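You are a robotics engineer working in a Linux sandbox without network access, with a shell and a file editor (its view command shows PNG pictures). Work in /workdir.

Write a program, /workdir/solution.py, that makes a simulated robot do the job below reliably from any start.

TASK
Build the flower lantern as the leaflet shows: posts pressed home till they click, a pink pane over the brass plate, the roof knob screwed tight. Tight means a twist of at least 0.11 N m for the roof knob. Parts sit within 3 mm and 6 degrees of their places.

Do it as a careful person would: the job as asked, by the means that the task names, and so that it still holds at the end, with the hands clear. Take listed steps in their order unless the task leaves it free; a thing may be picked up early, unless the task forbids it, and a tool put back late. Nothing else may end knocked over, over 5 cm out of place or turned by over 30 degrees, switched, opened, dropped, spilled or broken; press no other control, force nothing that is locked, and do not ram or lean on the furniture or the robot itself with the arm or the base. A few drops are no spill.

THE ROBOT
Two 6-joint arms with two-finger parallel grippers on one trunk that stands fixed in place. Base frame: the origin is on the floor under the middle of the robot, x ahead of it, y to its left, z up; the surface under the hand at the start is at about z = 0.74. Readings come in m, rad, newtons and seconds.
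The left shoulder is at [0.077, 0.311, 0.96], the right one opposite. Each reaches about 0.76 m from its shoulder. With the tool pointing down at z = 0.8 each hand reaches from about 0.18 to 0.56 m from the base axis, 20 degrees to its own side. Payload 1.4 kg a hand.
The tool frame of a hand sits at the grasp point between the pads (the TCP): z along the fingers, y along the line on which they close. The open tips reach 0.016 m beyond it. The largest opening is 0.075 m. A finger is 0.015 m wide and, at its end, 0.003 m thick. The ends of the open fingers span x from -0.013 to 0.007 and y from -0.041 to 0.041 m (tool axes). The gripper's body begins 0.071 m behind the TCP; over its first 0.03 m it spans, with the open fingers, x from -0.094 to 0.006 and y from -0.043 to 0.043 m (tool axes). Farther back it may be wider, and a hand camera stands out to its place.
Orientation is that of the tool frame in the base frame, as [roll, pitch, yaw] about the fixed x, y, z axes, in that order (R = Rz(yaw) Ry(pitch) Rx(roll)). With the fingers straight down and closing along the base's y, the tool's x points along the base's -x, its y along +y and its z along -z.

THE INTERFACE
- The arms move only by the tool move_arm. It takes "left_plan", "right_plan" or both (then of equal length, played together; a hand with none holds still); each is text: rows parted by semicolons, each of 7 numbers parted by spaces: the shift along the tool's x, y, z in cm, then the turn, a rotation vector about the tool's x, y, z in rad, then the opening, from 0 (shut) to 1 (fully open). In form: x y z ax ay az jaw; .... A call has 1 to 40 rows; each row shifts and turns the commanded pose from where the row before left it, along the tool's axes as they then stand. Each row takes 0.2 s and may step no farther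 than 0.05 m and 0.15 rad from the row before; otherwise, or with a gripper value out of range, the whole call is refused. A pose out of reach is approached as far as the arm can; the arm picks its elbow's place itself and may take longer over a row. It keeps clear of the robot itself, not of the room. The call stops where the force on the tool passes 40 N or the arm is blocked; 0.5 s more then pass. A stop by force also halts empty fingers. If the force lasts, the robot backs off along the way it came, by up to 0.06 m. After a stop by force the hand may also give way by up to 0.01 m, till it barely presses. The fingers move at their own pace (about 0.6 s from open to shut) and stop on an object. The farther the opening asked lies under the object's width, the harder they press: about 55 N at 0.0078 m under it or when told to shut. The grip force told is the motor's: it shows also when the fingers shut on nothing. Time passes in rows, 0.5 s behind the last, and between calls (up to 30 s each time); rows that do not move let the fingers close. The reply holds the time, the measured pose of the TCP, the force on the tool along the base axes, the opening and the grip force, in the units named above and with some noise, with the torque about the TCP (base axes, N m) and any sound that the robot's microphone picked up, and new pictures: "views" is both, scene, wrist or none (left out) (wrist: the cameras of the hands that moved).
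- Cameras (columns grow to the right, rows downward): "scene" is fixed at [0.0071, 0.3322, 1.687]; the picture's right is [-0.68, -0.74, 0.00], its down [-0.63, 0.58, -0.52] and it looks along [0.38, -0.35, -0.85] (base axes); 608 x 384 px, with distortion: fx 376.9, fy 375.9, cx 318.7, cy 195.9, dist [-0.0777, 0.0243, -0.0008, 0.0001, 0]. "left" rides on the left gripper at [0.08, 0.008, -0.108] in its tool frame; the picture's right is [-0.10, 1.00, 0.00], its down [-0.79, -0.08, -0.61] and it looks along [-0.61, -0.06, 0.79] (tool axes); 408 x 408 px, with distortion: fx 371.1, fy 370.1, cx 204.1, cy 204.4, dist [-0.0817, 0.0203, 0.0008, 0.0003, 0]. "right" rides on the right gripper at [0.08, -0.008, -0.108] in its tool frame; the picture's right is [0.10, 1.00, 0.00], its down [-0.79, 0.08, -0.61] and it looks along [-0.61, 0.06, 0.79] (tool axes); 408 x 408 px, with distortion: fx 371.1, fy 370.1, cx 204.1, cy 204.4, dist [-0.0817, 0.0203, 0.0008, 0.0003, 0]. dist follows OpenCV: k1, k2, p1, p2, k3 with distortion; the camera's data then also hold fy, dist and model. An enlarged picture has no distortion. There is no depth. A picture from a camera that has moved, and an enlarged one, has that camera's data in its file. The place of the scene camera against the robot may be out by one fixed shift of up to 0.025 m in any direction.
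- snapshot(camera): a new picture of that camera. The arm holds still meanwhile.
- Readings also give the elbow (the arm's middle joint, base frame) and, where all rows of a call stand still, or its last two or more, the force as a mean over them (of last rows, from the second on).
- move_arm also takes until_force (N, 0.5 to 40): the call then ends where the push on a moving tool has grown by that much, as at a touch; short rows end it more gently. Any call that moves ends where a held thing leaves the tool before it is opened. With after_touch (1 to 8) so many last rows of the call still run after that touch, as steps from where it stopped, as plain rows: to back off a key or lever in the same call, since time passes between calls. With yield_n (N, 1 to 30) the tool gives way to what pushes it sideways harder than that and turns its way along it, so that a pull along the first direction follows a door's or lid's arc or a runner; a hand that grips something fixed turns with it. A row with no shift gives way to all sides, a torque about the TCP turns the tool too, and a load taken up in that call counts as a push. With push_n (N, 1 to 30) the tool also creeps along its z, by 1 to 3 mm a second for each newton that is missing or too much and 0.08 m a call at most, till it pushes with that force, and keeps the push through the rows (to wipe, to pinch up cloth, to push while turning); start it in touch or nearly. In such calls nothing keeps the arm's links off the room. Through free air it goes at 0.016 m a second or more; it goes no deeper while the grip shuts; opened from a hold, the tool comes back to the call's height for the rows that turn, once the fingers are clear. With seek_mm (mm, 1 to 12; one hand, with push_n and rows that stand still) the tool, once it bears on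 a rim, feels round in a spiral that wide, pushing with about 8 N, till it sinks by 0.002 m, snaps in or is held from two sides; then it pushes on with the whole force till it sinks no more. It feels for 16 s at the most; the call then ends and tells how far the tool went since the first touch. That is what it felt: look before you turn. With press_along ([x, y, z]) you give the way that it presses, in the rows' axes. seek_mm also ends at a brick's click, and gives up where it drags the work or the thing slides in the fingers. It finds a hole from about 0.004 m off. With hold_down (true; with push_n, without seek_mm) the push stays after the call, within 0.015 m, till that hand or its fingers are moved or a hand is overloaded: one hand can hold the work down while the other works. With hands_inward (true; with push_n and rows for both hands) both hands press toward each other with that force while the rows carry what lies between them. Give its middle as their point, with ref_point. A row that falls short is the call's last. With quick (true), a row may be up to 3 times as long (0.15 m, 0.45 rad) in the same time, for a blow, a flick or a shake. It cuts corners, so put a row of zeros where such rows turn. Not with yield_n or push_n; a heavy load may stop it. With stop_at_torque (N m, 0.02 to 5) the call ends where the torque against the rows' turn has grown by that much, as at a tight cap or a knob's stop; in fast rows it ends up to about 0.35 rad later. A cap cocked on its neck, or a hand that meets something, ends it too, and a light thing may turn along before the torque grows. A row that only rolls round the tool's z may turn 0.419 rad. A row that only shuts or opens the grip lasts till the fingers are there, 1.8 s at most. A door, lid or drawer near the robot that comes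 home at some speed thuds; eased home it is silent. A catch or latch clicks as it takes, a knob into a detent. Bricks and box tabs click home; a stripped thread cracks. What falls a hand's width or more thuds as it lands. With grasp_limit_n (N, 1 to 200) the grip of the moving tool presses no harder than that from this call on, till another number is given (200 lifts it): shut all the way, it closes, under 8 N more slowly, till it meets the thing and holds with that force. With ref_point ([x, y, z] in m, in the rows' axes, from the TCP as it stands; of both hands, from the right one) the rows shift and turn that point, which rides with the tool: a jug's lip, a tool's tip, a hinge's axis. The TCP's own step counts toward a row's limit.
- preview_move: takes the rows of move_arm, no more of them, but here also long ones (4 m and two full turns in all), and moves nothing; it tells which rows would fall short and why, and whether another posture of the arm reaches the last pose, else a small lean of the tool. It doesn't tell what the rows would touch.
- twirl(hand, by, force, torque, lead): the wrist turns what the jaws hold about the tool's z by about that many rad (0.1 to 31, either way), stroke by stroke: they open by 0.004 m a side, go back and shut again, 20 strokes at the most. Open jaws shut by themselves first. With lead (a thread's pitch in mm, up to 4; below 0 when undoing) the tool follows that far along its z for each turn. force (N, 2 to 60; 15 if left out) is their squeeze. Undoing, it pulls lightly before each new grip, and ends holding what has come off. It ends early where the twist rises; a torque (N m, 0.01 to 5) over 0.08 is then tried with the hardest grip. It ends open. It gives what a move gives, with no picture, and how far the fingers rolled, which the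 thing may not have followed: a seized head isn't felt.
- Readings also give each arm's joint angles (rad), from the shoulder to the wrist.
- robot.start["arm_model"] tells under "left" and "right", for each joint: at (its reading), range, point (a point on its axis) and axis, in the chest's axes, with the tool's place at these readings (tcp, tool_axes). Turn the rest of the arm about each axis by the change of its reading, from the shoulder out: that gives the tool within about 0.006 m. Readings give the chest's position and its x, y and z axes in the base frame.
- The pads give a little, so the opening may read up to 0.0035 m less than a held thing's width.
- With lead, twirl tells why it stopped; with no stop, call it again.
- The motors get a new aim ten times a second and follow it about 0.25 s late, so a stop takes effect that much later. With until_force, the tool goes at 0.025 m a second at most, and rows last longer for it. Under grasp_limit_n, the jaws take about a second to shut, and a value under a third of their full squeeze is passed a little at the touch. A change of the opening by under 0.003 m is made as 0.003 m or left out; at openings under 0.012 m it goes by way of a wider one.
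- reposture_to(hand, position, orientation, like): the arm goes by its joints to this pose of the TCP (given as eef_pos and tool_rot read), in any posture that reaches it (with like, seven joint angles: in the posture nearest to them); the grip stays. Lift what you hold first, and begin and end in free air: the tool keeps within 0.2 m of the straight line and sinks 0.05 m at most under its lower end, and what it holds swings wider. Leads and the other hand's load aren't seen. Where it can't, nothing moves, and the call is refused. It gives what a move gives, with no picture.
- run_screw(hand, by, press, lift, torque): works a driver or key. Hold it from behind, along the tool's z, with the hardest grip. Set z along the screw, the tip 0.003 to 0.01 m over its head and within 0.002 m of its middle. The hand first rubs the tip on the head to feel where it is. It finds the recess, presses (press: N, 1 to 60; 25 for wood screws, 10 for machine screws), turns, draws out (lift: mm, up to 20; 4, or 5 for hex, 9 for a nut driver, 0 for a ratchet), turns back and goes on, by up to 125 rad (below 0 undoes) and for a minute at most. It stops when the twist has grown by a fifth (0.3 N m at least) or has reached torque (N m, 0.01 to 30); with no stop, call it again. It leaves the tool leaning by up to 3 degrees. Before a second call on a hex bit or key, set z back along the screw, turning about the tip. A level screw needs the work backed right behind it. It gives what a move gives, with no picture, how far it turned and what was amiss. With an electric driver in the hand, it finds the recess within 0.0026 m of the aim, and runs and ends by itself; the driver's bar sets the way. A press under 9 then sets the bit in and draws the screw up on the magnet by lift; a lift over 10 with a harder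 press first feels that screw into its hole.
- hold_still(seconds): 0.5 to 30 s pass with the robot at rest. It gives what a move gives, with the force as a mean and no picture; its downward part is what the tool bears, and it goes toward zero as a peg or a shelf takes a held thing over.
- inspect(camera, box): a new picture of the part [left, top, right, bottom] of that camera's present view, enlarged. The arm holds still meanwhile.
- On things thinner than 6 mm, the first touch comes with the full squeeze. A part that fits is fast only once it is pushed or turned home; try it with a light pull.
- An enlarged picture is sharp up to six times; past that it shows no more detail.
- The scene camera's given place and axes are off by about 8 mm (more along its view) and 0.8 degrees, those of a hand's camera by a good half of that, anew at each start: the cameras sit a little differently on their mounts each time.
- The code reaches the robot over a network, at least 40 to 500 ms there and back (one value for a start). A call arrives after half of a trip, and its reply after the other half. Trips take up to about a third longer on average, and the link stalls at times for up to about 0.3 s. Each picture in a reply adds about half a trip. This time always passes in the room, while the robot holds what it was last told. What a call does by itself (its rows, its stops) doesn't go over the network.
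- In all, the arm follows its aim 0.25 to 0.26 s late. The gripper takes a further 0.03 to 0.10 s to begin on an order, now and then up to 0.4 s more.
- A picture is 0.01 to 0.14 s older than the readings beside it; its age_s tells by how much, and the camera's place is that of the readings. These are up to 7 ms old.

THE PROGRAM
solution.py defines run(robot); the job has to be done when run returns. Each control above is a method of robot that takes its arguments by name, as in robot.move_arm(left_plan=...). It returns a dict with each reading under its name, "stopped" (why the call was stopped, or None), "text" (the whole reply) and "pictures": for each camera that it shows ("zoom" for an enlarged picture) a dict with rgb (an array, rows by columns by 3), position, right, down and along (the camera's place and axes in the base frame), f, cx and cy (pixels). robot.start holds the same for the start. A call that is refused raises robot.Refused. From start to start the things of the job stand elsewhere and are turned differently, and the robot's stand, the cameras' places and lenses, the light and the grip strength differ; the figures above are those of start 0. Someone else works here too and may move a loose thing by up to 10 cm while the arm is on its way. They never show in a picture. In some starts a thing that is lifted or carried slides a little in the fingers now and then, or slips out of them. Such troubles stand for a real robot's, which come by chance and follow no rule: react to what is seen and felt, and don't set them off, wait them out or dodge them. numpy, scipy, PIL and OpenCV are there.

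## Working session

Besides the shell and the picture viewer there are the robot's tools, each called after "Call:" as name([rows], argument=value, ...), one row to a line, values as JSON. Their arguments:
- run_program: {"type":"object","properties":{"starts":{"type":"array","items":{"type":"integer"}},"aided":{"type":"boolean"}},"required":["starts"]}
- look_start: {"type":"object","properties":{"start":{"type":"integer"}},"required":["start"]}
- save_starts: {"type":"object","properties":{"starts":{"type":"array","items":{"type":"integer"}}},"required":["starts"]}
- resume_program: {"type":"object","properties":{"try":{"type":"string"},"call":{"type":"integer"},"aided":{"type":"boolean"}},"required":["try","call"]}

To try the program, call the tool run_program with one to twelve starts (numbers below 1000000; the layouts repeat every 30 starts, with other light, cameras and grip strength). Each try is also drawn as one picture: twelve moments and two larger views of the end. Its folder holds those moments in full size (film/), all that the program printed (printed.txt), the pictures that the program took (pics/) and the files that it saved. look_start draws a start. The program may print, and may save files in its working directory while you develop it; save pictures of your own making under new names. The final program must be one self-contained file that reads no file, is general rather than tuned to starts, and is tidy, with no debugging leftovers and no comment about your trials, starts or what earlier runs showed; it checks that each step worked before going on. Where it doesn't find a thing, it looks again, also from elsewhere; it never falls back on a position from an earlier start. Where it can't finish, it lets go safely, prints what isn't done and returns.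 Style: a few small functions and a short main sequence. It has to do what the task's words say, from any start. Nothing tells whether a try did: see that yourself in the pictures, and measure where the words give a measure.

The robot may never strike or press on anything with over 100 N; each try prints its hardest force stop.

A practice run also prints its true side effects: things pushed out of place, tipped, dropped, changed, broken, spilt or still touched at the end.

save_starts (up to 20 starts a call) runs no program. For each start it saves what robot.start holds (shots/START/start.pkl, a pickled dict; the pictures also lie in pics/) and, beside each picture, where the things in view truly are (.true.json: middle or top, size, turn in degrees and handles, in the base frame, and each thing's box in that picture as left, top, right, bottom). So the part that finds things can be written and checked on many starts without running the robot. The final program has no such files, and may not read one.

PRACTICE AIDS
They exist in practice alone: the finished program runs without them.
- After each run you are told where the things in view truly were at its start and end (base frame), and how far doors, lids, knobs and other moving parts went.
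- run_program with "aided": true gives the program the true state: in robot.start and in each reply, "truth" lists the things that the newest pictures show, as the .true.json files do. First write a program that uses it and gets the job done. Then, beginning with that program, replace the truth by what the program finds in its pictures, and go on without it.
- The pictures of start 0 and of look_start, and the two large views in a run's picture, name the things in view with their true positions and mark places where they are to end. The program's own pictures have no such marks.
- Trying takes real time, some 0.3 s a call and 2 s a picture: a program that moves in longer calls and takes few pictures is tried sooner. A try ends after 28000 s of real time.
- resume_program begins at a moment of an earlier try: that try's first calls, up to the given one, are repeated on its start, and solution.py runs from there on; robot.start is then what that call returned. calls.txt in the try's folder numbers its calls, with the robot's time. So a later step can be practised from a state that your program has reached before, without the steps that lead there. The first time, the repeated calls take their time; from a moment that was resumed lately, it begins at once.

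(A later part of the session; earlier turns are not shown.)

```bash
cd /workdir; cat src/m_handle.py src/n_job.py
```

```text
# ---------------------------------------------------------------- handling

LEAD = 1 * MM / (2 * np.pi)  # how far the knob sinks for each radian
SNUG, TIGHT = 0.14, 0.21  # twists on the knob, in N m


def pick(world, arm, part, grasp, rise):
    """Looks at the part from close by, takes it and lifts it, unless the hand turns out to have no way in."""
    opening = min(part.width + GAP, OPEN)
    for _ in range(3):
        way_in, before = approach(world, arm, part.T @ grasp, opening, part, part.T), part.local
        if way_in is None:
            return False
        views = [] if in_sight(world, arm, way_in, part) else look_closely(world, part, 1)
        arm.jaw = opening
        travel(world, arm, way_in)
        if world.settle(views + world.look(arm).views, part, part.nearby()) < (0.3 if part.found_again else 0.5):
            part.local = before
            raise Trouble(f"the {part.name} is not where it was", part)
        if span(before, part.local) < 6 * MM:
            break
    arm.go(moved(part.T @ grasp, 2 * MM * EZ), stride=0.012)
    arm.steer(part.T @ grasp, within=0.7 * MM)
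    arm.grip(0)
    if abs(arm.opening - part.width + 1.2 * MM) > min(3.5 * MM, 0.4 * part.width):
        raise Trouble(f"the {part.name} was not caught", part)
    views, arm.held = world.look(arm).views, part
    part.hand_to(arm)
    centred = moved(part.local, -(part.local @ grasp)[1, 3] * EY)
    world.settle(views, part, [(centred, in_hand(arm, 0.7, 1.5, 1), 8, 0)])
    lift(world, arm, part.T[2, 3] + rise)
    return True


def lift(world, arm, height):
    """Draws the held part straight up to that height; one that comes out of a rack has to be seen there."""
    for _ in range(3):
        if arm.held.T[2, 3] < height - 6 * MM:
            arm.go(moved(arm.T, (height - arm.held.T[2, 3]) * EZ), stride=0.015)
            if arm.held in world.posts + world.panes:
                follow_hold(world, arm, arm.view(), carried=True)


def in_hand(arm, down, ahead, pitch):
    """The covariance of the held part's pose, if it may have slid down or ahead, or pitched between the pads."""
    pads = inv(arm.held.T) @ pose(apply(arm.T, 8 * MM * EZ), turn(heading(arm.T) * EZ))
    R, p = pads[:3, :3], pads[:3, 3]
    J = np.block([[R, np.cross(p, R.T).T], [np.zeros((3, 3)), R]]) * spread([ahead, 0.3, down], [0.3, pitch, 0.3])
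    return J @ J.T


def follow_hold(world, arm, view, carried):
    """Corrects the held part's pose if the picture shows that it has slid or pitched between the fingers."""
    part, before, tried = arm.held, arm.held.local, []
    play, cost = (in_hand(arm, 1, 1.2, 0.6), 0.6) if carried else (in_hand(arm, 0.5, 0.3, 0.2), 1.5)
    guesses = [(slide, play, (6, 2.5), cost * min(1, slide / 3) if slide > 0 else -slide / 2) for slide in np.arange(-3, 19, 1.5)]
    guesses += [(0, in_hand(arm, size, size / 2, size), (4 * size, 6, 2.5), 4.5 if pressing(arm) else 8) for size in (4, 10)]
    for slide, doubt, radii, handicap in guesses:
        part.local = moved(before, -slide * MM * arm.T[2, :3])
        fit = Fit({part: doubt}, world.things()).refine([view], world.with_load(part), radii)
        tried.append((fit.evidence() - handicap, part.local))
    part.local = max(tried, key=lambda entry: entry[0])[1]


def in_view(world, view, part):
    return len(view.visible(part, world.things())) > 15


def shiftable(world, view, seat):
    """How far the lantern, and the part that the seat is on, may have shifted, so far as the view can tell."""
    free = {part: part.doubt([0.5, 0.5, 0.1], 0.05, 0.5) for part in seat.chain()[1:2]}
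    free |= {world.base: world.base.doubt([1, 1, 0.01], 0.01, 1)}
    return {part: doubt * (1 if in_view(world, view, part) else 0.02) for part, doubt in free.items()}


def watch(world, arm, seat, close=False, carried=False):
    """Measures the held part against the lantern."""
    part, view = arm.held, arm.view()
    follow_hold(world, arm, view, carried)
    free = shiftable(world, view, seat) | {part: in_hand(arm, 0.3, 0.05, 0.3)}
    fit, base = world.look(arm, free, part if close else None, radius=8, view=view), world.base
    if close and seat.holder is base and in_view(world, view, base):
        shifts = [(moved(base.local, 1.5 * MM * np.r_[way, 0]), free[base], 3, 0.03) for way in ROUND[::4]]
        world.settle(fit.views, base, [(base.local, free[base], 3, 0), *shifts])
    return fit


def offset(part, seat):
    """How far the part's foot is beside its place, at the worst, and how high above it."""
    off = apply(part.T, part.foot) - apply(part.nearest_turn(seat.T), part.foot)
    return np.abs(off[:, :2] @ seat.T[:2, :2]).max(), off[:, 2].mean()


def over(arm, seat, height):
    """The hand's pose that holds its part at that height over the seat."""
    return moved(arm.held.nearest_turn(seat.T), height * EZ) @ inv(arm.held.local)


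def align(world, arm, seat):
    """Brings the part's foot just over the mouth of its seat; it stays above the seat's top till it is nearly in line."""
    part = arm.held
    for slack in np.linspace(0.6, 1.1, 5) * MM:
        height = (seat.depth if offset(part, seat)[0] < 2 * MM else seat.top) + 2.5 * MM
        arm.steer(over(arm, seat, height), apply(part.local, part.foot))
        watch(world, arm, seat, close=True)
        beside, above = offset(part, seat)
        if beside < slack and 1 * MM < above - seat.depth < 7 * MM:
            return


def push_down(arm, force, seconds, **options):
    way = arm.reading_for(moved(arm.T, -0.02 * EZ))[:3, 3] - arm.reading[:3, 3]
    arm.send(arm.still(round(seconds / 0.2)), push_n=force, press_along=list(unit(way) @ arm.reading[:3, :3]), **options)


def pressing(arm):
    return arm.force[2] > 4.5


def lift_out(world, arm, seat, what_happened):
    """Lifts the part clear of its seat, and returns the trouble that it had there."""
    arm.go(over(arm, seat, seat.top + 8 * MM), stride=0.012)
    return Trouble(f"the {arm.held.name} {what_happened}", world.base, seat.holder, arm.held)


def enter(world, arm, seat):
    """Gets the part's foot into the mouth of its seat. Where it meets the rim, that tells how far off the foot is."""
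    part = arm.held
    for attempt in range(5):
        align(world, arm, seat)
        for _ in range(3):
            push_down(arm, 5, 1, **{"seek_mm": 4} if attempt and part not in world.panes else {})
            if pressing(arm) or part.clicked or 15 * MM < offset(part, seat)[1] < seat.depth - seat.bite - 2 * MM:
                break
        watch(world, arm, seat)
        above = offset(part, seat)[1] - seat.depth
        if above < -seat.bite or part.clicked:
            return
        if pressing(arm) and above < 4 * MM:
            sight = apply(part.T, part.foot).mean(0) - (arm.T @ arm.mount)[:3, 3]
            part.local = inv(arm.T) @ moved(part.T, -(above + 0.5 * MM) / sight[2] * sight)
        ease(arm)
        arm.go(moved(arm.T, 3 * MM * EZ))
    raise lift_out(world, arm, seat, "did not go into its place")


def sink(world, arm, seat):
    """Lowers the part in its guides till it stands."""
    part = arm.held
    for force in (5, 5, 5, 5, 8, 8):
        height = offset(part, seat)[1]
        if height > 15 * MM and arm.force[2] > 12:
            raise lift_out(world, arm, seat, "jammed on its way down")
        elif height > 15 * MM:
            arm.steer(over(arm, seat, max(height - 30 * MM, 8 * MM)), within=0.8 * MM)
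            watch(world, arm, seat)
        elif part.clicked or height < 4 * MM and pressing(arm):
            return
        elif height < -10 * MM:
            raise lift_out(world, arm, seat, "found nothing to stand on")
        else:
            push_down(arm, force, 0.8 + max(height, 0) / 0.008)


def ease(arm):
    """Takes the pressure off."""
    for _ in range(4):
        if arm.force[2] > 3.5:
            arm.go(moved(arm.T, (arm.force[2] - 1) / 3000 * EZ))


def draw_back(world, arm, part):
    back = approach(world, arm, arm.T, arm.jaw, part, part.T)
    arm.go(moved(arm.T, -0.04 * arm.T[:3, 2]) if back is None else back, stride=0.012)


def let_go(arm):
    ease(arm)
    arm.grip(arm.forget().width + GAP)


def release(world, arm, seat):
    """Lets go, draws back, and sees how the part stands. One that has clicked is in its place."""
    part = arm.held
    let_go(arm)
    draw_back(world, arm, part)
    view = arm.view()
    world.look(arm, shiftable(world, view, seat), radius=8, view=view)
    part.hand_to(seat.holder)
    beside = inv(seat.T) @ part.T
    level = seat.local @ upright(*beside[:2, 3], 0, yaw_of(beside))
    proud = 1 if part in world.posts else 0.1
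    guesses = [(level, part.doubt([2, 2, proud], 0.1, 2), 12, 0), (part.local, part.doubt(3, 3, 3), 12, 0.12)]
    if part.clicked:
        world.settle([view], part, [(seat.local, part.doubt(0.3, 0.1, 0.3), 4, 0)])
        part.local = part.local if in_place(part, seat) else seat.local
    elif world.settle([view], part, guesses if lean_of(seat.T) < 10 * DEG else part.nearby()) < 0.35:
        raise Trouble(f"the {part.name} is not where it was put", *world.with_load(part))


def press_home(world, post, seat):
    """Takes the post anew with the wrist straight above it, and pushes harder and harder till it clicks."""
    arm, grasp, _, _ = next_move(world, post, seat, 0, holds([[42], [56], [72]], [15, 10, 20]))
    if arm.held or pick(world, arm, post, grasp, 0):
        start = arm.T
        for force in (8, 12, 16, 20, 25, 30):
            if not post.clicked and math.dist(arm.T[:2, 3], start[:2, 3]) < 4 * MM:
                push_down(arm, force, 1)
        release(world, arm, seat)
    if not post.clicked:
        raise Trouble("a post did not click", post)


def carry(world, part, seat, rise=0.02, last_holds=None):
    """Brings the part to just above its seat, putting it down on the way if need be; returns the arm that holds it."""
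    for _ in range(7):
        arm, grasp, target, goal = next_move(world, part, seat, rise, last_holds or part.holds)
        if arm.held or pick(world, arm, part, grasp, rise):
            travel(world, arm, moved(goal, (target.top + 8 * MM) * EZ) @ inv(part.local))
            fit = watch(world, arm, target, carried=True)
            for under in target.chain()[1:]:
                if fit.support(under)[1] > 40 and fit.share(under) < (0.15 if under.found_again else 0.3):
                    raise Trouble(f"the {under.name} is not where it was", world.base, under)
            if target is seat:
                return arm
            set_down(world, arm, target)
    raise Trouble(f"the {part.name} could not be brought to its place", part)


def set_down(world, arm, seat):
    if seat.depth:
        enter(world, arm, seat)
    else:
        arm.steer(over(arm, seat, 3 * MM), within=1.5 * MM)
    sink(world, arm, seat)
    release(world, arm, seat)


def roll(arm, knob, angle, step, **options):
    """Turns the hand about the knob's axis, following its thread; tells whether that was stopped."""
    axis, before = pose(knob.T[:3, 3]), swing_of(arm, arm.T)
    goals = [axis @ upright(0, 0, LEAD * a, a) @ inv(axis) @ arm.T
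             for a in np.linspace(0, angle, 2 + int(abs(angle) / step))[1:]]
    stopped = arm.go(*goals, **options)
    if arm.jaw == 0:
        knob.local = moved(knob.local, LEAD * (swing_of(arm, arm.T) - before) * EZ)
    return bool(stopped)


def regrip(world, arm, knob, seat):
    """Opens, turns back, looks at the knob on its stud and takes it anew; returns the gap under it."""
    arm.grip(knob.width + GAP)
    roll(arm, knob, seat.swing - swing_of(arm, arm.T), 10 * DEG)
    view = arm.view()
    free = shiftable(world, view, seat) | {world.roof: world.roof.doubt([0.5, 0.5, 0.1], 0.05, 2)}
    fit = world.look(arm, free | {knob: knob.doubt([0.1, 0.1, 0.5], 0.01, 0)}, view=view)
    if min(fit.share(knob), fit.share(world.roof)) < 0.4:
        raise Trouble("the knob or the roof has come out of its place", world.base, world.roof, knob)
    return knob.local[2, 3] - seat.local[2, 3]


def put_on_stud(world, arm, seat, grasp):
    """Sees how the knob sits in the fingers, now that it shows against the roof, and stands it on its stud."""
    knob = arm.held
    knob.local = pose(inv(grasp)[:3, 3], knob.local[:3, :3])
    guesses = [(moved(knob.local, [ahead * MM, 0, down * MM]), in_hand(arm, 2, 2, 0.5), 6, 0.004 * np.hypot(ahead, down))
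               for ahead in range(-9, 10, 3) for down in range(0, 16, 3)]
    world.settle([arm.view()], knob, guesses)
    enter(world, arm, seat)
    if offset(knob, seat)[1] < 3 * MM:
        raise lift_out(world, arm, seat, "missed its stud")


def screw_on(world, seat):
    """Stands the knob on its stud and turns it, stroke by stroke, till it is down and a fresh grip finds it tight."""
    knob, grasp, down = world.knob, holds([[12]], [0])[0], False
    if knob.holder not in world.arms and math.dist(knob.T[:3, 3], seat.T[:3, 3]) < 10 * MM:
        arm = next_move(world, knob, seat, 0, [grasp])[0]
        if not pick(world, arm, knob, inv(knob.T) @ upright(*knob.T[:3, 3], bearing(arm, knob.T) + seat.swing) @ grasp, 0):
            raise NoWay("no hand can get at the knob", knob)
    else:
        arm = carry(world, knob, seat, last_holds=[grasp])
        put_on_stud(world, arm, seat, grasp)
    arm.held, knob.holder, knob.local = None, seat.holder, moved(seat.local, offset(knob, seat)[1] * EZ)
    for _ in range(22):
        if down:
            arm.go(moved(arm.T, -1.5 * MM * EZ))
            stopped = roll(arm, knob, -30 * DEG, 1.5 * DEG, stop_at_torque=TIGHT)
        else:
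            stopped = roll(arm, knob, -seat.swing - swing_of(arm, arm.T), 10 * DEG, stop_at_torque=SNUG)
        gap = regrip(world, arm, knob, seat)
        if down and stopped and gap < 0.7 * MM:
            return draw_back(world, arm, knob)
        down = stopped and gap < 1.2 * MM
        arm.steer(upright(*knob.T[:3, 3], bearing(arm, knob.T) + seat.swing) @ grasp, within=0.6 * MM)
        arm.grip(0)
    raise Trouble("the knob is not tight", knob)


def in_place(part, seat):
    miss = inv(part.nearest_turn(seat.T)) @ part.T
    within = 3.5 * MM if seat.holder else 10 * MM
    return (not isinstance(part.holder, Arm) and np.linalg.norm(miss[:3, 3]) < within
            and np.linalg.norm(turn_vector(miss)) < 5 * DEG)


def put_in(world, part, seat, rise=0.02):
    """Puts the part on its seat, unless it is there, and sees that it is."""
    part.seat = seat
    if not in_place(part, seat):
        for other in [arm.held for arm in world.arms if arm.held not in (part, None)]:
            set_aside(world, other, other.T[:2, 3])
        set_down(world, carry(world, part, seat, rise, part.fitting), seat)
    if not in_place(part, seat):
        raise Trouble(f"the {part.name} does not sit in its place", part)
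    part.hand_to(seat.holder)
    part.fitted = bool(seat.holder)


def set_aside(world, part, near, suits=lambda place: True):
    """Stands the part on a free place that suits, if an arm can get at it."""
    for place in [place for place in free_places(world, part, near, 0.015) if suits(place)][:9:2]:
        with suppress(NoWay):
            seat = Seat(upright(*place), play=8)
            return set_down(world, carry(world, part, seat), seat)


def recover(world, doubted):
    """Finds the parts that are in doubt, and puts back those that have come out of their places in the lantern.

    One that a hand still holds is put down, to be taken anew.
    """
    held = [part for part in doubted if part.holder in world.arms]
    lying = [part for part in world.things() if part in doubted and part not in held]
    for part in lying:
        part.found_again = True
    for arm in free_arms(world, 0):
        for part in [part for part in lying if math.dist(arm.T[:3, 3], apply(part.T, part.centre)) < 0.07][:1]:
            arm.grip(max(part.width + GAP, arm.jaw))
            draw_back(world, arm, part)
    search(world, lying, ROUNDS)
    for part in held:
        if part not in world.panes:
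            set_aside(world, part, part.T[:2, 3])
            search(world, [] if part.holder else [part], ROUNDS)
    for part in lying + held:
        if part.fitted:
            put_in(world, part, part.seat)


def insist(world, step):
    """Takes the step; after a trouble, it looks anew and tries again."""
    troubles, doubted = [], set()
    while True:
        try:
            recover(world, doubted & set(world.things()))
            doubted.clear()
            return step(world)
        except Trouble as trouble:
            troubles.append(str(trouble))
            if troubles.count(str(trouble)) > 3 or len(troubles) > 9:
                raise
            doubted.update(trouble.parts)
            print(f"Trying again, as {trouble}.")


# ---------------------------------------------------------------- the job

def lay_knob_ready(world, site):
    """Stands the knob where the lantern will neither be in its way nor hide it."""
    def suits(place, apart=0.195):
        return abs(place[1] - site[1]) > apart and place[0] < -0.04

    if not (suits(world.knob.T[:2, 3], 0.15) and lean_of(world.knob.T) < 20 * DEG):
        set_aside(world, world.knob, site - [0, 0.2], suits)


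def fit_cup_and_candle(world):
    put_in(world, world.cup, Seat(upright(0, 0, DECK), world.base, 6))
    put_in(world, world.candle, Seat(upright(0, 0, 4 * MM), world.cup, 16))


def bring_base_near(world):
    seat = choose_site(world)
    site = seat.T[:2, 3]
    for part in (world.roof, world.frame):
        if not vacant(world, site, 0.078, world.things(part)):
            set_aside(world, part, part.T[:2, 3], lambda place: np.abs(place - site).max() > 0.17)
    lay_knob_ready(world, site)
    put_in(world, world.base, seat, rise=0.012)
    lay_knob_ready(world, site)


def fit_posts(world):
    for post, (x, y) in zip(world.posts, [(1, -1), (1, 1), (-1, -1), (-1, 1)]):
        seat = Seat(upright(x * PITCH, y * PITCH, 14 * MM), world.base, 10)
        put_in(world, post, seat, rise=0.025)
        if not post.clicked:
            press_home(world, post, seat)


def fit_panes(world):
    for pane, (x, y) in zip(world.panes, [(1, 0), (0, 1), (-1, 0), (0, -1)]):
        seat = Seat(upright(x * PITCH, y * PITCH, DECK, x * np.pi / 2), world.base, 98, top=108, bite=5)
        put_in(world, pane, seat, rise=0.03)


def fit_frame_and_roof(world):
    lay_knob_ready(world, world.base.T[:2, 3])
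    put_in(world, world.frame, Seat(upright(0, 0, 124 * MM), world.base, 8))
    put_in(world, world.roof, Seat(upright(0, 0, 4 * MM), world.frame, 7))


def fit_knob(world):
    seat = Seat(upright(0, 0, 61.6 * MM), world.roof, 8.4, bite=1.2, swing=95 * DEG)
    world.knob.seat = seat
    screw_on(world, seat)


def stand_clear(world, arm):
    """Puts down what the hand still holds, and takes it out of the way."""
    if arm.held:
        with suppress(Trouble):
            set_aside(world, arm.held, arm.T[:2, 3])
    if part := arm.held:
        arm.go(moved(arm.T, -arm.T[2, 3] * EZ), until_force=8)
        let_go(arm)
        draw_back(world, arm, part)
    if arm.located:
        arm.go(*route(world, arm, arm.calibration.robot_on_board @ arm.home))


STEPS = {"finding the parts": survey, "cup and candle": fit_cup_and_candle, "setting the base near": bring_base_near,
         "posts": fit_posts, "panes": fit_panes, "frame and roof": fit_frame_and_roof, "knob": fit_knob}


def run(robot):
    world, left = World(robot), list(STEPS)
    try:
        for name, step in STEPS.items():
            insist(world, step)
            left.remove(name)
        print("The lantern is built.")
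    except Exception as trouble:
        print(f"Stopped, as {trouble}. Not done: {', '.join(left)}.")
    for arm in sorted(world.arms, key=lambda arm: not arm.held):
        with suppress(Trouble, robot.Refused):
            stand_clear(world, arm)
```

```bash
cd /workdir; cat src/g_arm.py src/i_world.py src/l_find.py
```

```text
def camera_pose(picture):
    axes = np.c_[picture["right"], picture["down"], picture["along"]]
    return pose(picture["position"], Rotation.from_matrix(axes).as_matrix())


class Arm(Thing):
    """One arm. As a thing it is the hand, at its best known pose on the board."""

    def __init__(self, robot, side):
        super().__init__(None, np.eye(4), name=side)
        self.robot, self.side, self.sign = robot, side, 1 if side == "left" else -1
        self.joints = Chain(robot.start, side)
        self.calibration = Calibration(self.joints, upright(-0.47, 0, -0.748))
        self.angles, self.jaw, self.held = np.array(robot.start[side + "_joint angles"])[JOINTS], OPEN, None
        self.home, self.located, self.barred = hand_pose([0.25, self.sign * 0.42, 0.99], 0, 0), False, []
        self.read(robot.start)
        self.mount = inv(self.reading) @ camera_pose(robot.start["pictures"][side])

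    def read(self, reply):
        side, angles = self.side, np.array(reply[self.side + "_joint angles"])[JOINTS]
        self.calibration.travelled(angles - self.angles)
        self.reply, self.angles = reply, angles
        self.reading = pose(reply[side + "_eef_pos"], Rotation.from_euler("xyz", reply[side + "_tool_rot"]).as_matrix())
        self.force, self.opening = np.array(reply[side + "_wrist_force"]), reply[side + "_opening"]
        self.shape = hand_shape(self.opening)
        self.local = self.calibration.predict(self.angles, self.reading)
        self.errors = self.calibration.errors(self.angles, self.calibration.state)

    def posture(self, T):
        """The joints' readings for a pose of the hand on the board, and how far the arm falls short of it."""
        return self.joints.solve(inv(self.calibration.robot_on_board) @ T, self.errors)

    @property
    def shoulder(self):
        return apply(self.calibration.robot_on_board, self.joints.points[0])

    def reading_for(self, T):
        """What the motors have to read for the hand to be truly at that pose."""
        reading = self.reading @ inv(self.local) @ T
        return reading @ inv(self.calibration.predict(self.posture(T)[0], reading)) @ T

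    def rows(self, start, end, stride=0.03, swing=0.11):
        shift, rotation = end[:3, 3] - start[:3, 3], turn_vector(inv(start) @ end)
        n = int(np.ceil(max(np.linalg.norm(shift) / stride, np.linalg.norm(rotation) / swing, 1e-3)))
        return [np.r_[100 * shift / n @ start[:3, :3] @ turn(rotation * i / n), rotation / n, self.jaw / OPEN]
                for i in range(n)]

    def still(self, count=1):
        return [np.r_[np.zeros(6), self.jaw / OPEN]] * count

    def send(self, rows, **options):
        """Plays the rows; returns why they were stopped, if they were."""
        for first in range(0, len(rows), 40):
            plan = "; ".join(" ".join(f"{value:.5f}" for value in row) for row in rows[first:first + 40])
            self.read(self.robot.move_arm(**{self.side + "_plan": plan}, **options))
            if self.held and any(sound in str(self.reply.get("heard")) for sound in ("snap", "click")):
                self.held.clicked = True
            if self.held and self.jaw == 0 and self.dropped():
                raise Trouble(f"the {self.held.name} slipped out of the fingers", self.forget())
            if self.reply["stopped"]:
                break
        return self.reply["stopped"]

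    def dropped(self):
        return "left the tool" in (self.reply["stopped"] or "") or self.opening < 0.6 * self.held.width

    def forget(self):
        """Leaves the held part where it is, and returns it."""
        part, self.held = self.held, None
        part.hand_to(None)
        return part

    def go_by_readings(self, *readings, stride=0.03, **options):
        legs = zip((self.reading, *readings), readings)
        return self.send([row for leg in legs for row in self.rows(*leg, stride)] + self.still(), **options)

    def go(self, *goals, **options):
        stopped = self.go_by_readings(*map(self.reading_for, goals), **options)
        if "out of reach" in self.reply["text"] and math.dist(self.T[:3, 3], goals[-1][:3, 3]) > 15 * MM:
            self.barred.append(goals[-1])
            raise Trouble(f"the {self.side} arm fell short")
        return stopped

    def steer(self, goal, points=np.zeros((1, 3)), within=0.4 * MM):
        """Small corrections till the hand is at the goal, as judged at points that ride with it, or meets something."""
        for slack in np.linspace(1, 2, 9):
            off = apply(self.T, points) - apply(goal, points)
            miss = step_of(inv(self.T) @ goal)
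            there = (np.abs(off) < slack * within * np.array([1, 1, 2.5])).all() and np.linalg.norm(miss[3:]) < slack * DEG
            bearing_down = self.force[2] > 12 and off[:, 2].mean() > 0
            if there or bearing_down or self.go_by_readings(self.reading @ nudge(0.7 * miss)):
                return

    def grip(self, opening, **options):
        self.jaw = min(opening, OPEN)
        return self.send(self.still(), **options)

    def picture(self):
        return self.robot.snapshot(camera=self.side)["pictures"][self.side]

    def view(self):
        return View(self.picture(), self.mount, self)

    def close_views(self, view, points, half=68):
        """Enlarged pictures round those of the points that the view shows."""
        pixels = view.project(points)
        middles = np.clip(pixels[view.inside(pixels, 0)], half, view.size - half).astype(int)
        boxes = [[int(edge) for edge in (*(middle - half), *(middle + half))] for middle in middles]
        return [View(self.robot.inspect(camera=self.side, box=box)["pictures"]["zoom"], self.mount, self) for box in boxes]

    def doubt(self):
        return self.calibration.covariance(self.angles, self.reading)

    def learn(self, fit):
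        self.calibration.learn(self.angles, self.reading, self.local, fit.doubt(self))

    def fit_mount(self, picture):
        """Finds how the camera sits on the hand from the outline of the open fingers; tells whether it did."""
        dimmed, fingers, tried = {**picture, "rgb": np.clip(picture["rgb"], 25, 80)}, Thing(finger_outline(), np.eye(4)), []
        for ahead in (0, -8, 8, -16, 16, -24, 24):
            view = View(dimmed, self.mount @ pose(ahead * MM * EZ))
            fit = Fit({view: spread(4, 0.4)}).refine([view], [fingers], (32, 12, 4, 2))
            tried.append((fit.share(fingers), view.local))
        share, mount = max(tried, key=lambda entry: entry[0])
        self.mount = mount if share > 0.7 else self.mount
        return share > 0.7


# ---------------------------------------------------------------- knowing where things are

class World:
    """What is known of the board, the parts and the arms."""

    def __init__(self, robot):
        self.board, self.room = Thing(board_shape(), np.eye(4), name="board"), Thing(room_shape(), np.eye(4))
        self.stand = Thing(stand_shape(), np.eye(4))
        self.arms = [Arm(robot, "left"), Arm(robot, "right")]
        self.posts, self.panes, self.loose = kit()
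        self.base, self.cup, self.candle, self.frame, self.roof, self.knob = self.loose

    def things(self, *but):
        parts = [part for part in self.loose + self.posts + self.panes if all(node.local is not None for node in part.chain())]
        return [thing for thing in [self.board, *parts] if thing not in but]

    def with_load(self, *holders):
        """The parts among the holders, and those that ride on them."""
        return [thing for thing in self.things() if any(node in holders for node in thing.chain())]

    def place_over_grid(self, arm, view, doubt):
        """Places the hand by the mat's lines; of the whole squares that may be, it takes those that suit the picture."""
        expected, over_grid = arm.local, pose_over_grid(view)
        if over_grid is None:
            return False
        first = over_grid @ inv(arm.mount)
        shifts = np.array([[i, j, 0] for i in range(-7, 8) for j in range(-18, 19)]) * GRID
        astray = step_of(inv(expected) @ first) + np.c_[shifts @ expected[:3, :3], np.zeros_like(shifts)]
        strain = (astray @ np.linalg.inv(doubt + np.diag(spread(2, 0.5) ** 2)) * astray).sum(1)
        shifts, arm.local = shifts[strain < min(strain.min() + 16, 50)], first
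        lead, marks = 50 if len(shifts) > 30 else 25, self.things()
        if len(shifts) > 5:
            field, slides = edge_field(view), np.array([pose(-shift) for shift in shifts])
            agreeing, counted = sum(edge_scores(view, field, mark.shape, slides @ mark.T, 1500) for mark in marks)
            shifts = shifts[np.argsort(0.3 * counted - agreeing)[:5]]
        tried = []
        for shift in shifts:
            arm.local = moved(first, shift)
            hits, sought = Fit({arm: spread(8, 2)}, self.things()).refine([view], marks, (4, 2.5)).support(*marks)
            tried.append((hits - 0.4 * sought, arm.local))
        tried.sort(key=lambda entry: -entry[0])
        rivals = [score + lead for score, T in tried if np.linalg.norm(T[:3, 3] - tried[0][1][:3, 3]) > 0.01]
        found = bool(tried) and tried[0][0] > max([20] + rivals)
        arm.local = tried[0][1] if found else expected
        return found

    def look(self, arm, parts=None, close=None, radius=12, view=None):
        """Takes a picture, and enlarged ones of the foot of `close`, and fits the hand and the given parts to them.

        `parts` maps each to how far it may be off. The fit's `anchored` tells whether the board was seen.
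        """
        view, parts, doubt = view or arm.view(), parts or {}, arm.doubt()
        sought, fit = self.with_load(*parts), Fit({arm: doubt} | parts, self.things())
        fit.anchored = (np.diag(doubt) < spread(3, 0.9) ** 2).all() or self.place_over_grid(arm, view, doubt)
        if fit.anchored:
            fit.refine([view], [self.board], (8, 4, 2))
            fit.anchored = fit.support(self.board)[0] >= 12 and fit.share(self.board) > 0.4
        if not fit.anchored:
            fit.undo()
        anchors = [self.board] * int(fit.anchored)
        if parts:
            fit.refine([view], sought, np.geomspace(radius, 2.5, 3), anchors)
        closer = arm.close_views(view, apply(close.T, close.foot)) if close else []
        if closer:
            fit.refine([view, *closer], [*sought, *anchors], (5, 3))
        if fit.anchored or self.base in parts and fit.share(self.base) > 0.4:
            arm.learn(fit)
        fit.views = [view, *closer]
        return fit

    def stands_out(self, tints, part):
        """A bonus, from -0.15 to 0.15, for as much of the part as shows its tint in the views."""
        middle, disc = apply(part.T, part.centre), part.width / 2 * np.r_[0.45 * ROUND, 0.8 * ROUND]
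        values = [view.at(tint, middle + disc @ view.T[:3, :2].T, self.things(part)) for view, tint in tints.items()]
        return 0.3 * (np.concatenate([[0.5], *values]).mean() - 0.5)

    def settle(self, views, part, guesses):
        """Fits the part from each guess (pose, doubt, search radius, handicap); keeps the best and returns its score."""
        tried, tints = [], {view: view.tinted(part.tint) for view in views if part.tint is not None}
        for part.local, doubt, radius, handicap in guesses:
            fit = Fit({part: doubt}, self.things()).refine(views, self.with_load(part), np.geomspace(radius, 2.5, 3))
            tried.append((fit.share(*self.with_load(part)) + self.stands_out(tints, part) - handicap, part.local))
        score, part.local = max(tried, key=lambda entry: entry[0])
        return score

    def find_board(self):
        """Each hand looks over the middle of the table till it knows where it is on the board."""
        knowing = None
        for arm in self.arms:
            arm.go_by_readings(arm.home)
        for across, yaw in ((0.1, 0), (0.04, -12), (0.2, 0), (0.06, 15)):
            for arm in self.arms:
                if arm.located:
                    continue
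                arm.go_by_readings(hand_pose([0.28, arm.sign * across, 0.96], arm.sign * yaw * DEG, -5 * DEG))
                picture = arm.picture()
                if knowing:
                    arm.calibration.adopt_board(knowing.calibration)
                    arm.read(arm.reply)
                arm.located = arm.fit_mount(picture) and self.look(arm, view=View(picture, arm.mount, arm)).anchored
                knowing = arm if arm.located else knowing
                arm.go_by_readings(arm.home)
        if not all(arm.located for arm in self.arms):
            raise Trouble("the work board was not found")


# ---------------------------------------------------------------- finding the parts

# Places from which to look: the hand's x, y and z on the board, and its heading.
LOOKOUTS = [(-0.06, 0.1, 0.21, 0), (-0.06, 0.3, 0.21, 0), (-0.14, 0.38, 0.22, 0), (-0.21, 0.3, 0.23, 0),
            (-0.14, 0.2, 0.22, 0), (-0.21, 0.1, 0.23, 0), (-0.14, 0.01, 0.22, 0)]
MORE_LOOKOUTS = [(-0.02, 0.02, 0.17, 0), (-0.02, 0.2, 0.17, 0), (-0.1, 0.42, 0.2, -25), (-0.18, 0.3, 0.18, -30),
                 (-0.18, 0.1, 0.18, 30)]
ROUNDS = [([], 0.35), (LOOKOUTS, 0.2), (MORE_LOOKOUTS, 0.1)]
AREA = np.array([[-0.236, -0.48], [0.19, 0.48]])
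LEANS = np.array([pose()] + [pose(R=turn(angle * DEG * np.r_[way, 0])) for angle in (5, 10, 17, 26, 38, 50)
                            for way in ROUND[::2]])


def travel(world, arm, goal):
    """Takes the hand to the goal, with the other arm out of the way."""
    for other in world.arms:
        home = other.calibration.robot_on_board @ other.home
        if other is not arm and span(other.T, home) > 0.05:
            other.go(*route(world, other, home))
    if arm.go(*route(world, arm, goal)):
        near = [part for part in world.loose if part in world.things() and math.dist(part.T[:3, 3], arm.T[:3, 3]) < 0.25]
        raise Trouble(f"the {arm.side} arm was stopped on its way", *(part for part in near if not part.holder))


def look_from(world, arm, poses):
    """A list with the picture from the first of the poses that the hand can get to, or an empty one."""
    goal = next((T for T in poses if within_reach(world, arm, T) and room(world, T, OPEN) > 0.02), None)
    with suppress(NoWay):
        if goal is not None:
            arm.jaw = OPEN
            travel(world, arm, goal)
            view, = world.look(arm).views
            view.local, view.holder = view.T, None
            return [view]
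    return []


def look_round(world, lookouts):
    """Pictures from those lookouts, on either side of the board, that a hand can get to."""
    views = []
    for side in (1, -1):
        for x, y, z, yaw in lookouts:
            poses = (hand_pose([x, side * y, z + up], side * yaw * DEG, tilt * DEG)
                     for up in (0, 0.04) for tilt in range(0, 30, 5))
            for arm in free_arms(world, side * (y + 0.1))[:1]:
                views += look_from(world, arm, poses)
    return views


def in_sight(world, arm, T, part):
    """Whether other things leave most of the part open to the camera of a hand at pose T."""
    others = world.things(*world.with_load(part))
    return hidden((T @ arm.mount)[:3, 3], apply(part.T, part.shape.middle), others).mean() < 0.5


def look_closely(world, part, count):
    """Up to so many pictures of the part, from different sides."""
    views, middle = [], apply(part.T, part.centre)
    middle[2] = max(apply(thing.T, thing.centre)[2] for thing in world.with_load(part))
    for arm in free_arms(world, middle[1]):
        for swing in np.array([0, 65, -65, 115, -115, 30, -30]) * DEG:
            poses = (hand_pose(middle, bearing(arm, part.T) + swing, tilt * DEG) @ pose(-far * EZ)
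                     for far in (0.1, 0.12, 0.15, 0.19) for tilt in (20, 5, 35, -10))
            if len(views) < count:
                views += look_from(world, arm, (T for T in poses if T[2, 3] > 0.105 and in_sight(world, arm, T, part)))
    return views


def resting(part, posture, xs, ys, things):
    """The poses in which the part, put down in that posture at each x and y, comes to rest on the things.

    It stays level where its middle is borne, and elsewhere leans so that its middle comes lowest.
    """
    points, step = apply(posture, part.shape.middle), xs[1] - xs[0]
    rim = int(np.linalg.norm(points, axis=1).max() / step) + 1
    wider = [axis[0] + step * np.arange(-rim, len(axis) + rim) for axis in (xs, ys)]
    table = np.stack(np.meshgrid(*wider, [-MAT_THICK], indexing="ij"), -1)
    ground = relief(1000 * EZ, table.reshape(-1, 3), things).reshape(table.shape[:2]).astype(np.float32)
    lifts = np.full((len(LEANS), len(xs), len(ys)), -1, np.float32)
    for lift, lean in zip(lifts, LEANS):
        leaning = apply(lean, points)
        leaning = leaning[np.argsort(-leaning[:, 2])]
        underside = dict(zip(map(tuple, (leaning[:, :2] / step).round().astype(int) + rim), leaning[:, 2].tolist()))
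        for (i, j), z in underside.items():
            np.maximum(lift, ground[i:i + len(xs), j:j + len(ys)] - z, out=lift)
    middles = [apply(lean @ posture, part.centre)[2] + 3 * MM * lean_of(lean) for lean in LEANS]
    lowest = (lifts.T + middles).T.argmin(0) * (ground[rim:-rim, rim:-rim] < lifts[0] - MM)
    poses = (LEANS @ posture)[lowest]
    poses[..., :3, 3] += np.dstack([*np.meshgrid(xs, ys, indexing="ij"), np.take_along_axis(lifts, lowest[None], 0)[0]])
    return poses.reshape(-1, 4, 4)


def likely_poses(world, views, part, tip, area, count):
    """The places in an area at which the part, tipped over by about that much, best explains the pictures' edges.

    Each is a score with the poses there and round about.
    """
    posture, known = part.tipped(tip), world.things(part)
    turns, size = 1 if tip == 90 else max(part.turns, 4), np.abs(apply(posture, part.shape.middle)[:, :2]).max()
    step, found = 0.007 if size > 0.04 else 0.004, []
    xs, ys = (np.arange(*ends, step) for ends in area.T)
    about = round(0.007 / step) * np.array([0, 1, -1, len(ys), -len(ys), len(ys) + 1, len(ys) - 1, 1 - len(ys), -1 - len(ys)])
    fields, tints = [edge_field(view, step / 0.0027, known) for view in views], []
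    for view in views if part.tint is not None else []:
        bare = (view.heights([world.room, *known]) < 0).astype(np.float32)
        tints.append(cv2.GaussianBlur(np.dstack([view.tinted(part.tint) * bare, bare]), (0, 0), 8))
    for yaw in [0] if turns > 4 else np.arange(-np.pi / turns, np.pi / turns, 0.007 / size):
        level = upright(0, 0, 0, yaw) @ posture
        poses = resting(part, level, xs, ys, known)
        middles, edges, tinted = poses[:, :3] @ np.r_[part.centre, 1], *np.zeros((2, 2, len(poses)))
        for view, field, tint in zip_longest(views, fields, tints):
            pixels = view.project(middles)
            seen = np.flatnonzero(view.inside(pixels, -20))
            edges[:, seen] += edge_scores(view, field, part.shape, poses[seen], 150)
            if tint is not None:
                tinted += tint[tuple(np.clip(pixels.astype(int), 0, view.size - 1).T[::-1])].T * view.inside(pixels)
        raised = np.clip((middles[:, 2] - apply(level, part.centre)[2]) / 0.02, 0, 1)
        scores = edges[0] / (edges[1] + 20) + 0.5 * tinted[0] / (tinted[1] + 1) - 0.25 * raised
        scores -= 0.15 * np.arccos(np.minimum(poses[:, 2, :3] @ level[2, :3], 1))
        found += [(scores[i], poses.take(i + about, 0, mode="clip")) for i in np.argsort(-scores)[:200]]
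    best = []
    for score, poses in sorted(found, key=lambda entry: -entry[0]):
        if len(best) < count and all(math.dist(poses[0, :3, 3], others[0, :3, 3]) > 0.02 for _, others in best):
            best.append((score, poses))
    return best


def spun(part, place, tip, handicap):
    """Guesses for the part on a level place, tipped over by that much and turned every way."""
    part.local = part.tipped(tip)
    angles = np.arange(0, 360 if tip % 180 else 360 / part.turns, 15) * DEG
    return [(place @ upright(0, 0, 0, angle) @ part.local, part.doubt([3, 3, 1], 3, 8), 7, handicap) for angle in angles]


def locate(world, views, part, seats):
    """Gives the part the pose that the pictures bear out best, on one of the seats or anywhere else.

    Returns its lead over the best pose elsewhere, and over the best in another posture.
    """
    def apart(T, other):
        return math.dist(apply(T, part.centre), apply(other, part.centre))

    def weigh(rough, guesses, holder=None):
        tried.append((rough, world.settle(views, part, guesses) + 0.03 * bool(holder), part.T, holder))

    tried = [(0.7, 0, pose([1, 1, 1]), None)]
    tips = {0: 0} | {tip: handicap * (0.4 if part.found_again else 1) for tip, handicap in part.tips.items()}
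    for seat in seats:
        part.holder, part.local = seat.holder, seat.local
        guesses = [(moved(seat.local, rise * EZ), part.doubt(2, 2, 3), 6, 0) for rise in np.arange(0, seat.depth + MM, 4 * MM)]
        weigh(0.5, guesses + part.nearby(), seat.holder)
        if (part.fitted or part is world.base) and tried[-1][1] > 0.48:
            return 1, 1
    for tip in [tip for tip in tips if tip % 90 == 0]:
        rough, fine, T, _ = max(tried, key=lambda entry: sum(entry[:2]))
        area = apply(T, part.centre)[:2] + [[-0.02], [0.02]] if rough + fine > 1.25 else AREA
        part.holder = part.local = None
        for rough, poses in likely_poses(world, views, part, tip, area, 4 if area is AREA else 1):
            part.local = poses[0]
            weigh(rough, [(T, part.doubt([4, 4, 1.5], 4, 5), radius, tips[tip] + 0.2 * abs(lean_of(T) - tip * DEG))
                          for T in poses for radius in (4, 9)])
    _, _, T, holder = max(tried[1:], key=lambda entry: sum(entry[:2]))
    ground = upright(*apply(T, part.centre)[:2], apply(T, part.shape.middle)[:, 2].min())
    for tip, rise in [(tip, 0) for tip in tips if tip % 180] + [(0, 0), (0, part.seat.depth)] * bool(holder):
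        weigh(0, spun(part, moved(ground, rise * EZ), tip, tips[tip]), holder)
    rated = [(fine + max(rough for rough, _, other, _ in tried if apart(T, other) < 0.015), T, holder)
             for _, fine, T, holder in tried]
    best, part.local, holder = max(rated[1:], key=lambda entry: entry[0])
    elsewhere = [score for score, T, _ in rated if apart(T, part.T) > 0.03]
    otherwise = [score for score, T, _ in rated if lean_of(inv(T) @ part.T) > 45 * DEG]
    part.hand_to(holder)
    return best - max(elsewhere), best - max([0, *otherwise])


def search(world, parts, rounds):
    """Looks for the parts, round by round; each round gives lookouts, and the lead that a find then needs."""
    views, missing = [], list(parts)
    for lookouts, enough in rounds:
        views += look_round(world, lookouts) if missing else []
        for part in list(missing):
            believed = Seat(part.local, part.holder)
            seats = [seat for seat in (believed, part.origin, part.seat)
                     if seat.local is not None and math.dist(seat.T[:2, 3], believed.T[:2, 3]) < 0.1]
            lead, clear = locate(world, views, part, seats) if lookouts else (0, 0)
            for _ in range(1 if lookouts else 2):
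                if lead < 0.25 or clear < 0.15:
                    views += look_closely(world, part, 3)
                    lead, clear = locate(world, views, part, seats)
            if lead > enough:
                missing.remove(part)
            else:
                part.local, part.holder = believed.local, believed.holder
    for part in missing:
        if part.local is None:
            raise Trouble(f"the {part.name} was not found")
    return views


def showing(world, views, tint, part, points):
    """How much of the tint the views show at those points of the part (mm)."""
    points = apply(part.T, np.array(points) * MM)
    return np.concatenate([[0], *(view.at(view.tinted(tint), points, world.things()) for view in views)]).mean()


def survey(world):
    """Finds the parts, and sorts the panes so that the pink ones go over the brass plate and across from it."""
    world.find_board()
    views = search(world, [world.base, world.roof, world.frame, world.candle, world.cup, world.knob], ROUNDS[1:])
    faces = [[x, y, z] for x in (-28, 28) for y in (-2, 2) for z in (40, 60, 80)]
    pink = sorted(world.panes, key=lambda pane: showing(world, views, PINK, pane, faces))[2:]
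    plate = np.array([[-66.5, y, z] for y in (-12, 0, 12) for z in (9, 15)])
    brass = [showing(world, views, BRASS, world.base, plate @ turn(k * np.pi / 2 * EZ)) for k in range(4)]
    pairs = [[pane for pane in world.panes if (pane in pink) == wanted] for wanted in (True, False)]
    if max(brass[1::2]) > max(0.3, *brass[::2]):
        pairs.reverse()
    world.panes = [pane for pair in zip(*pairs) for pane in pair]
```

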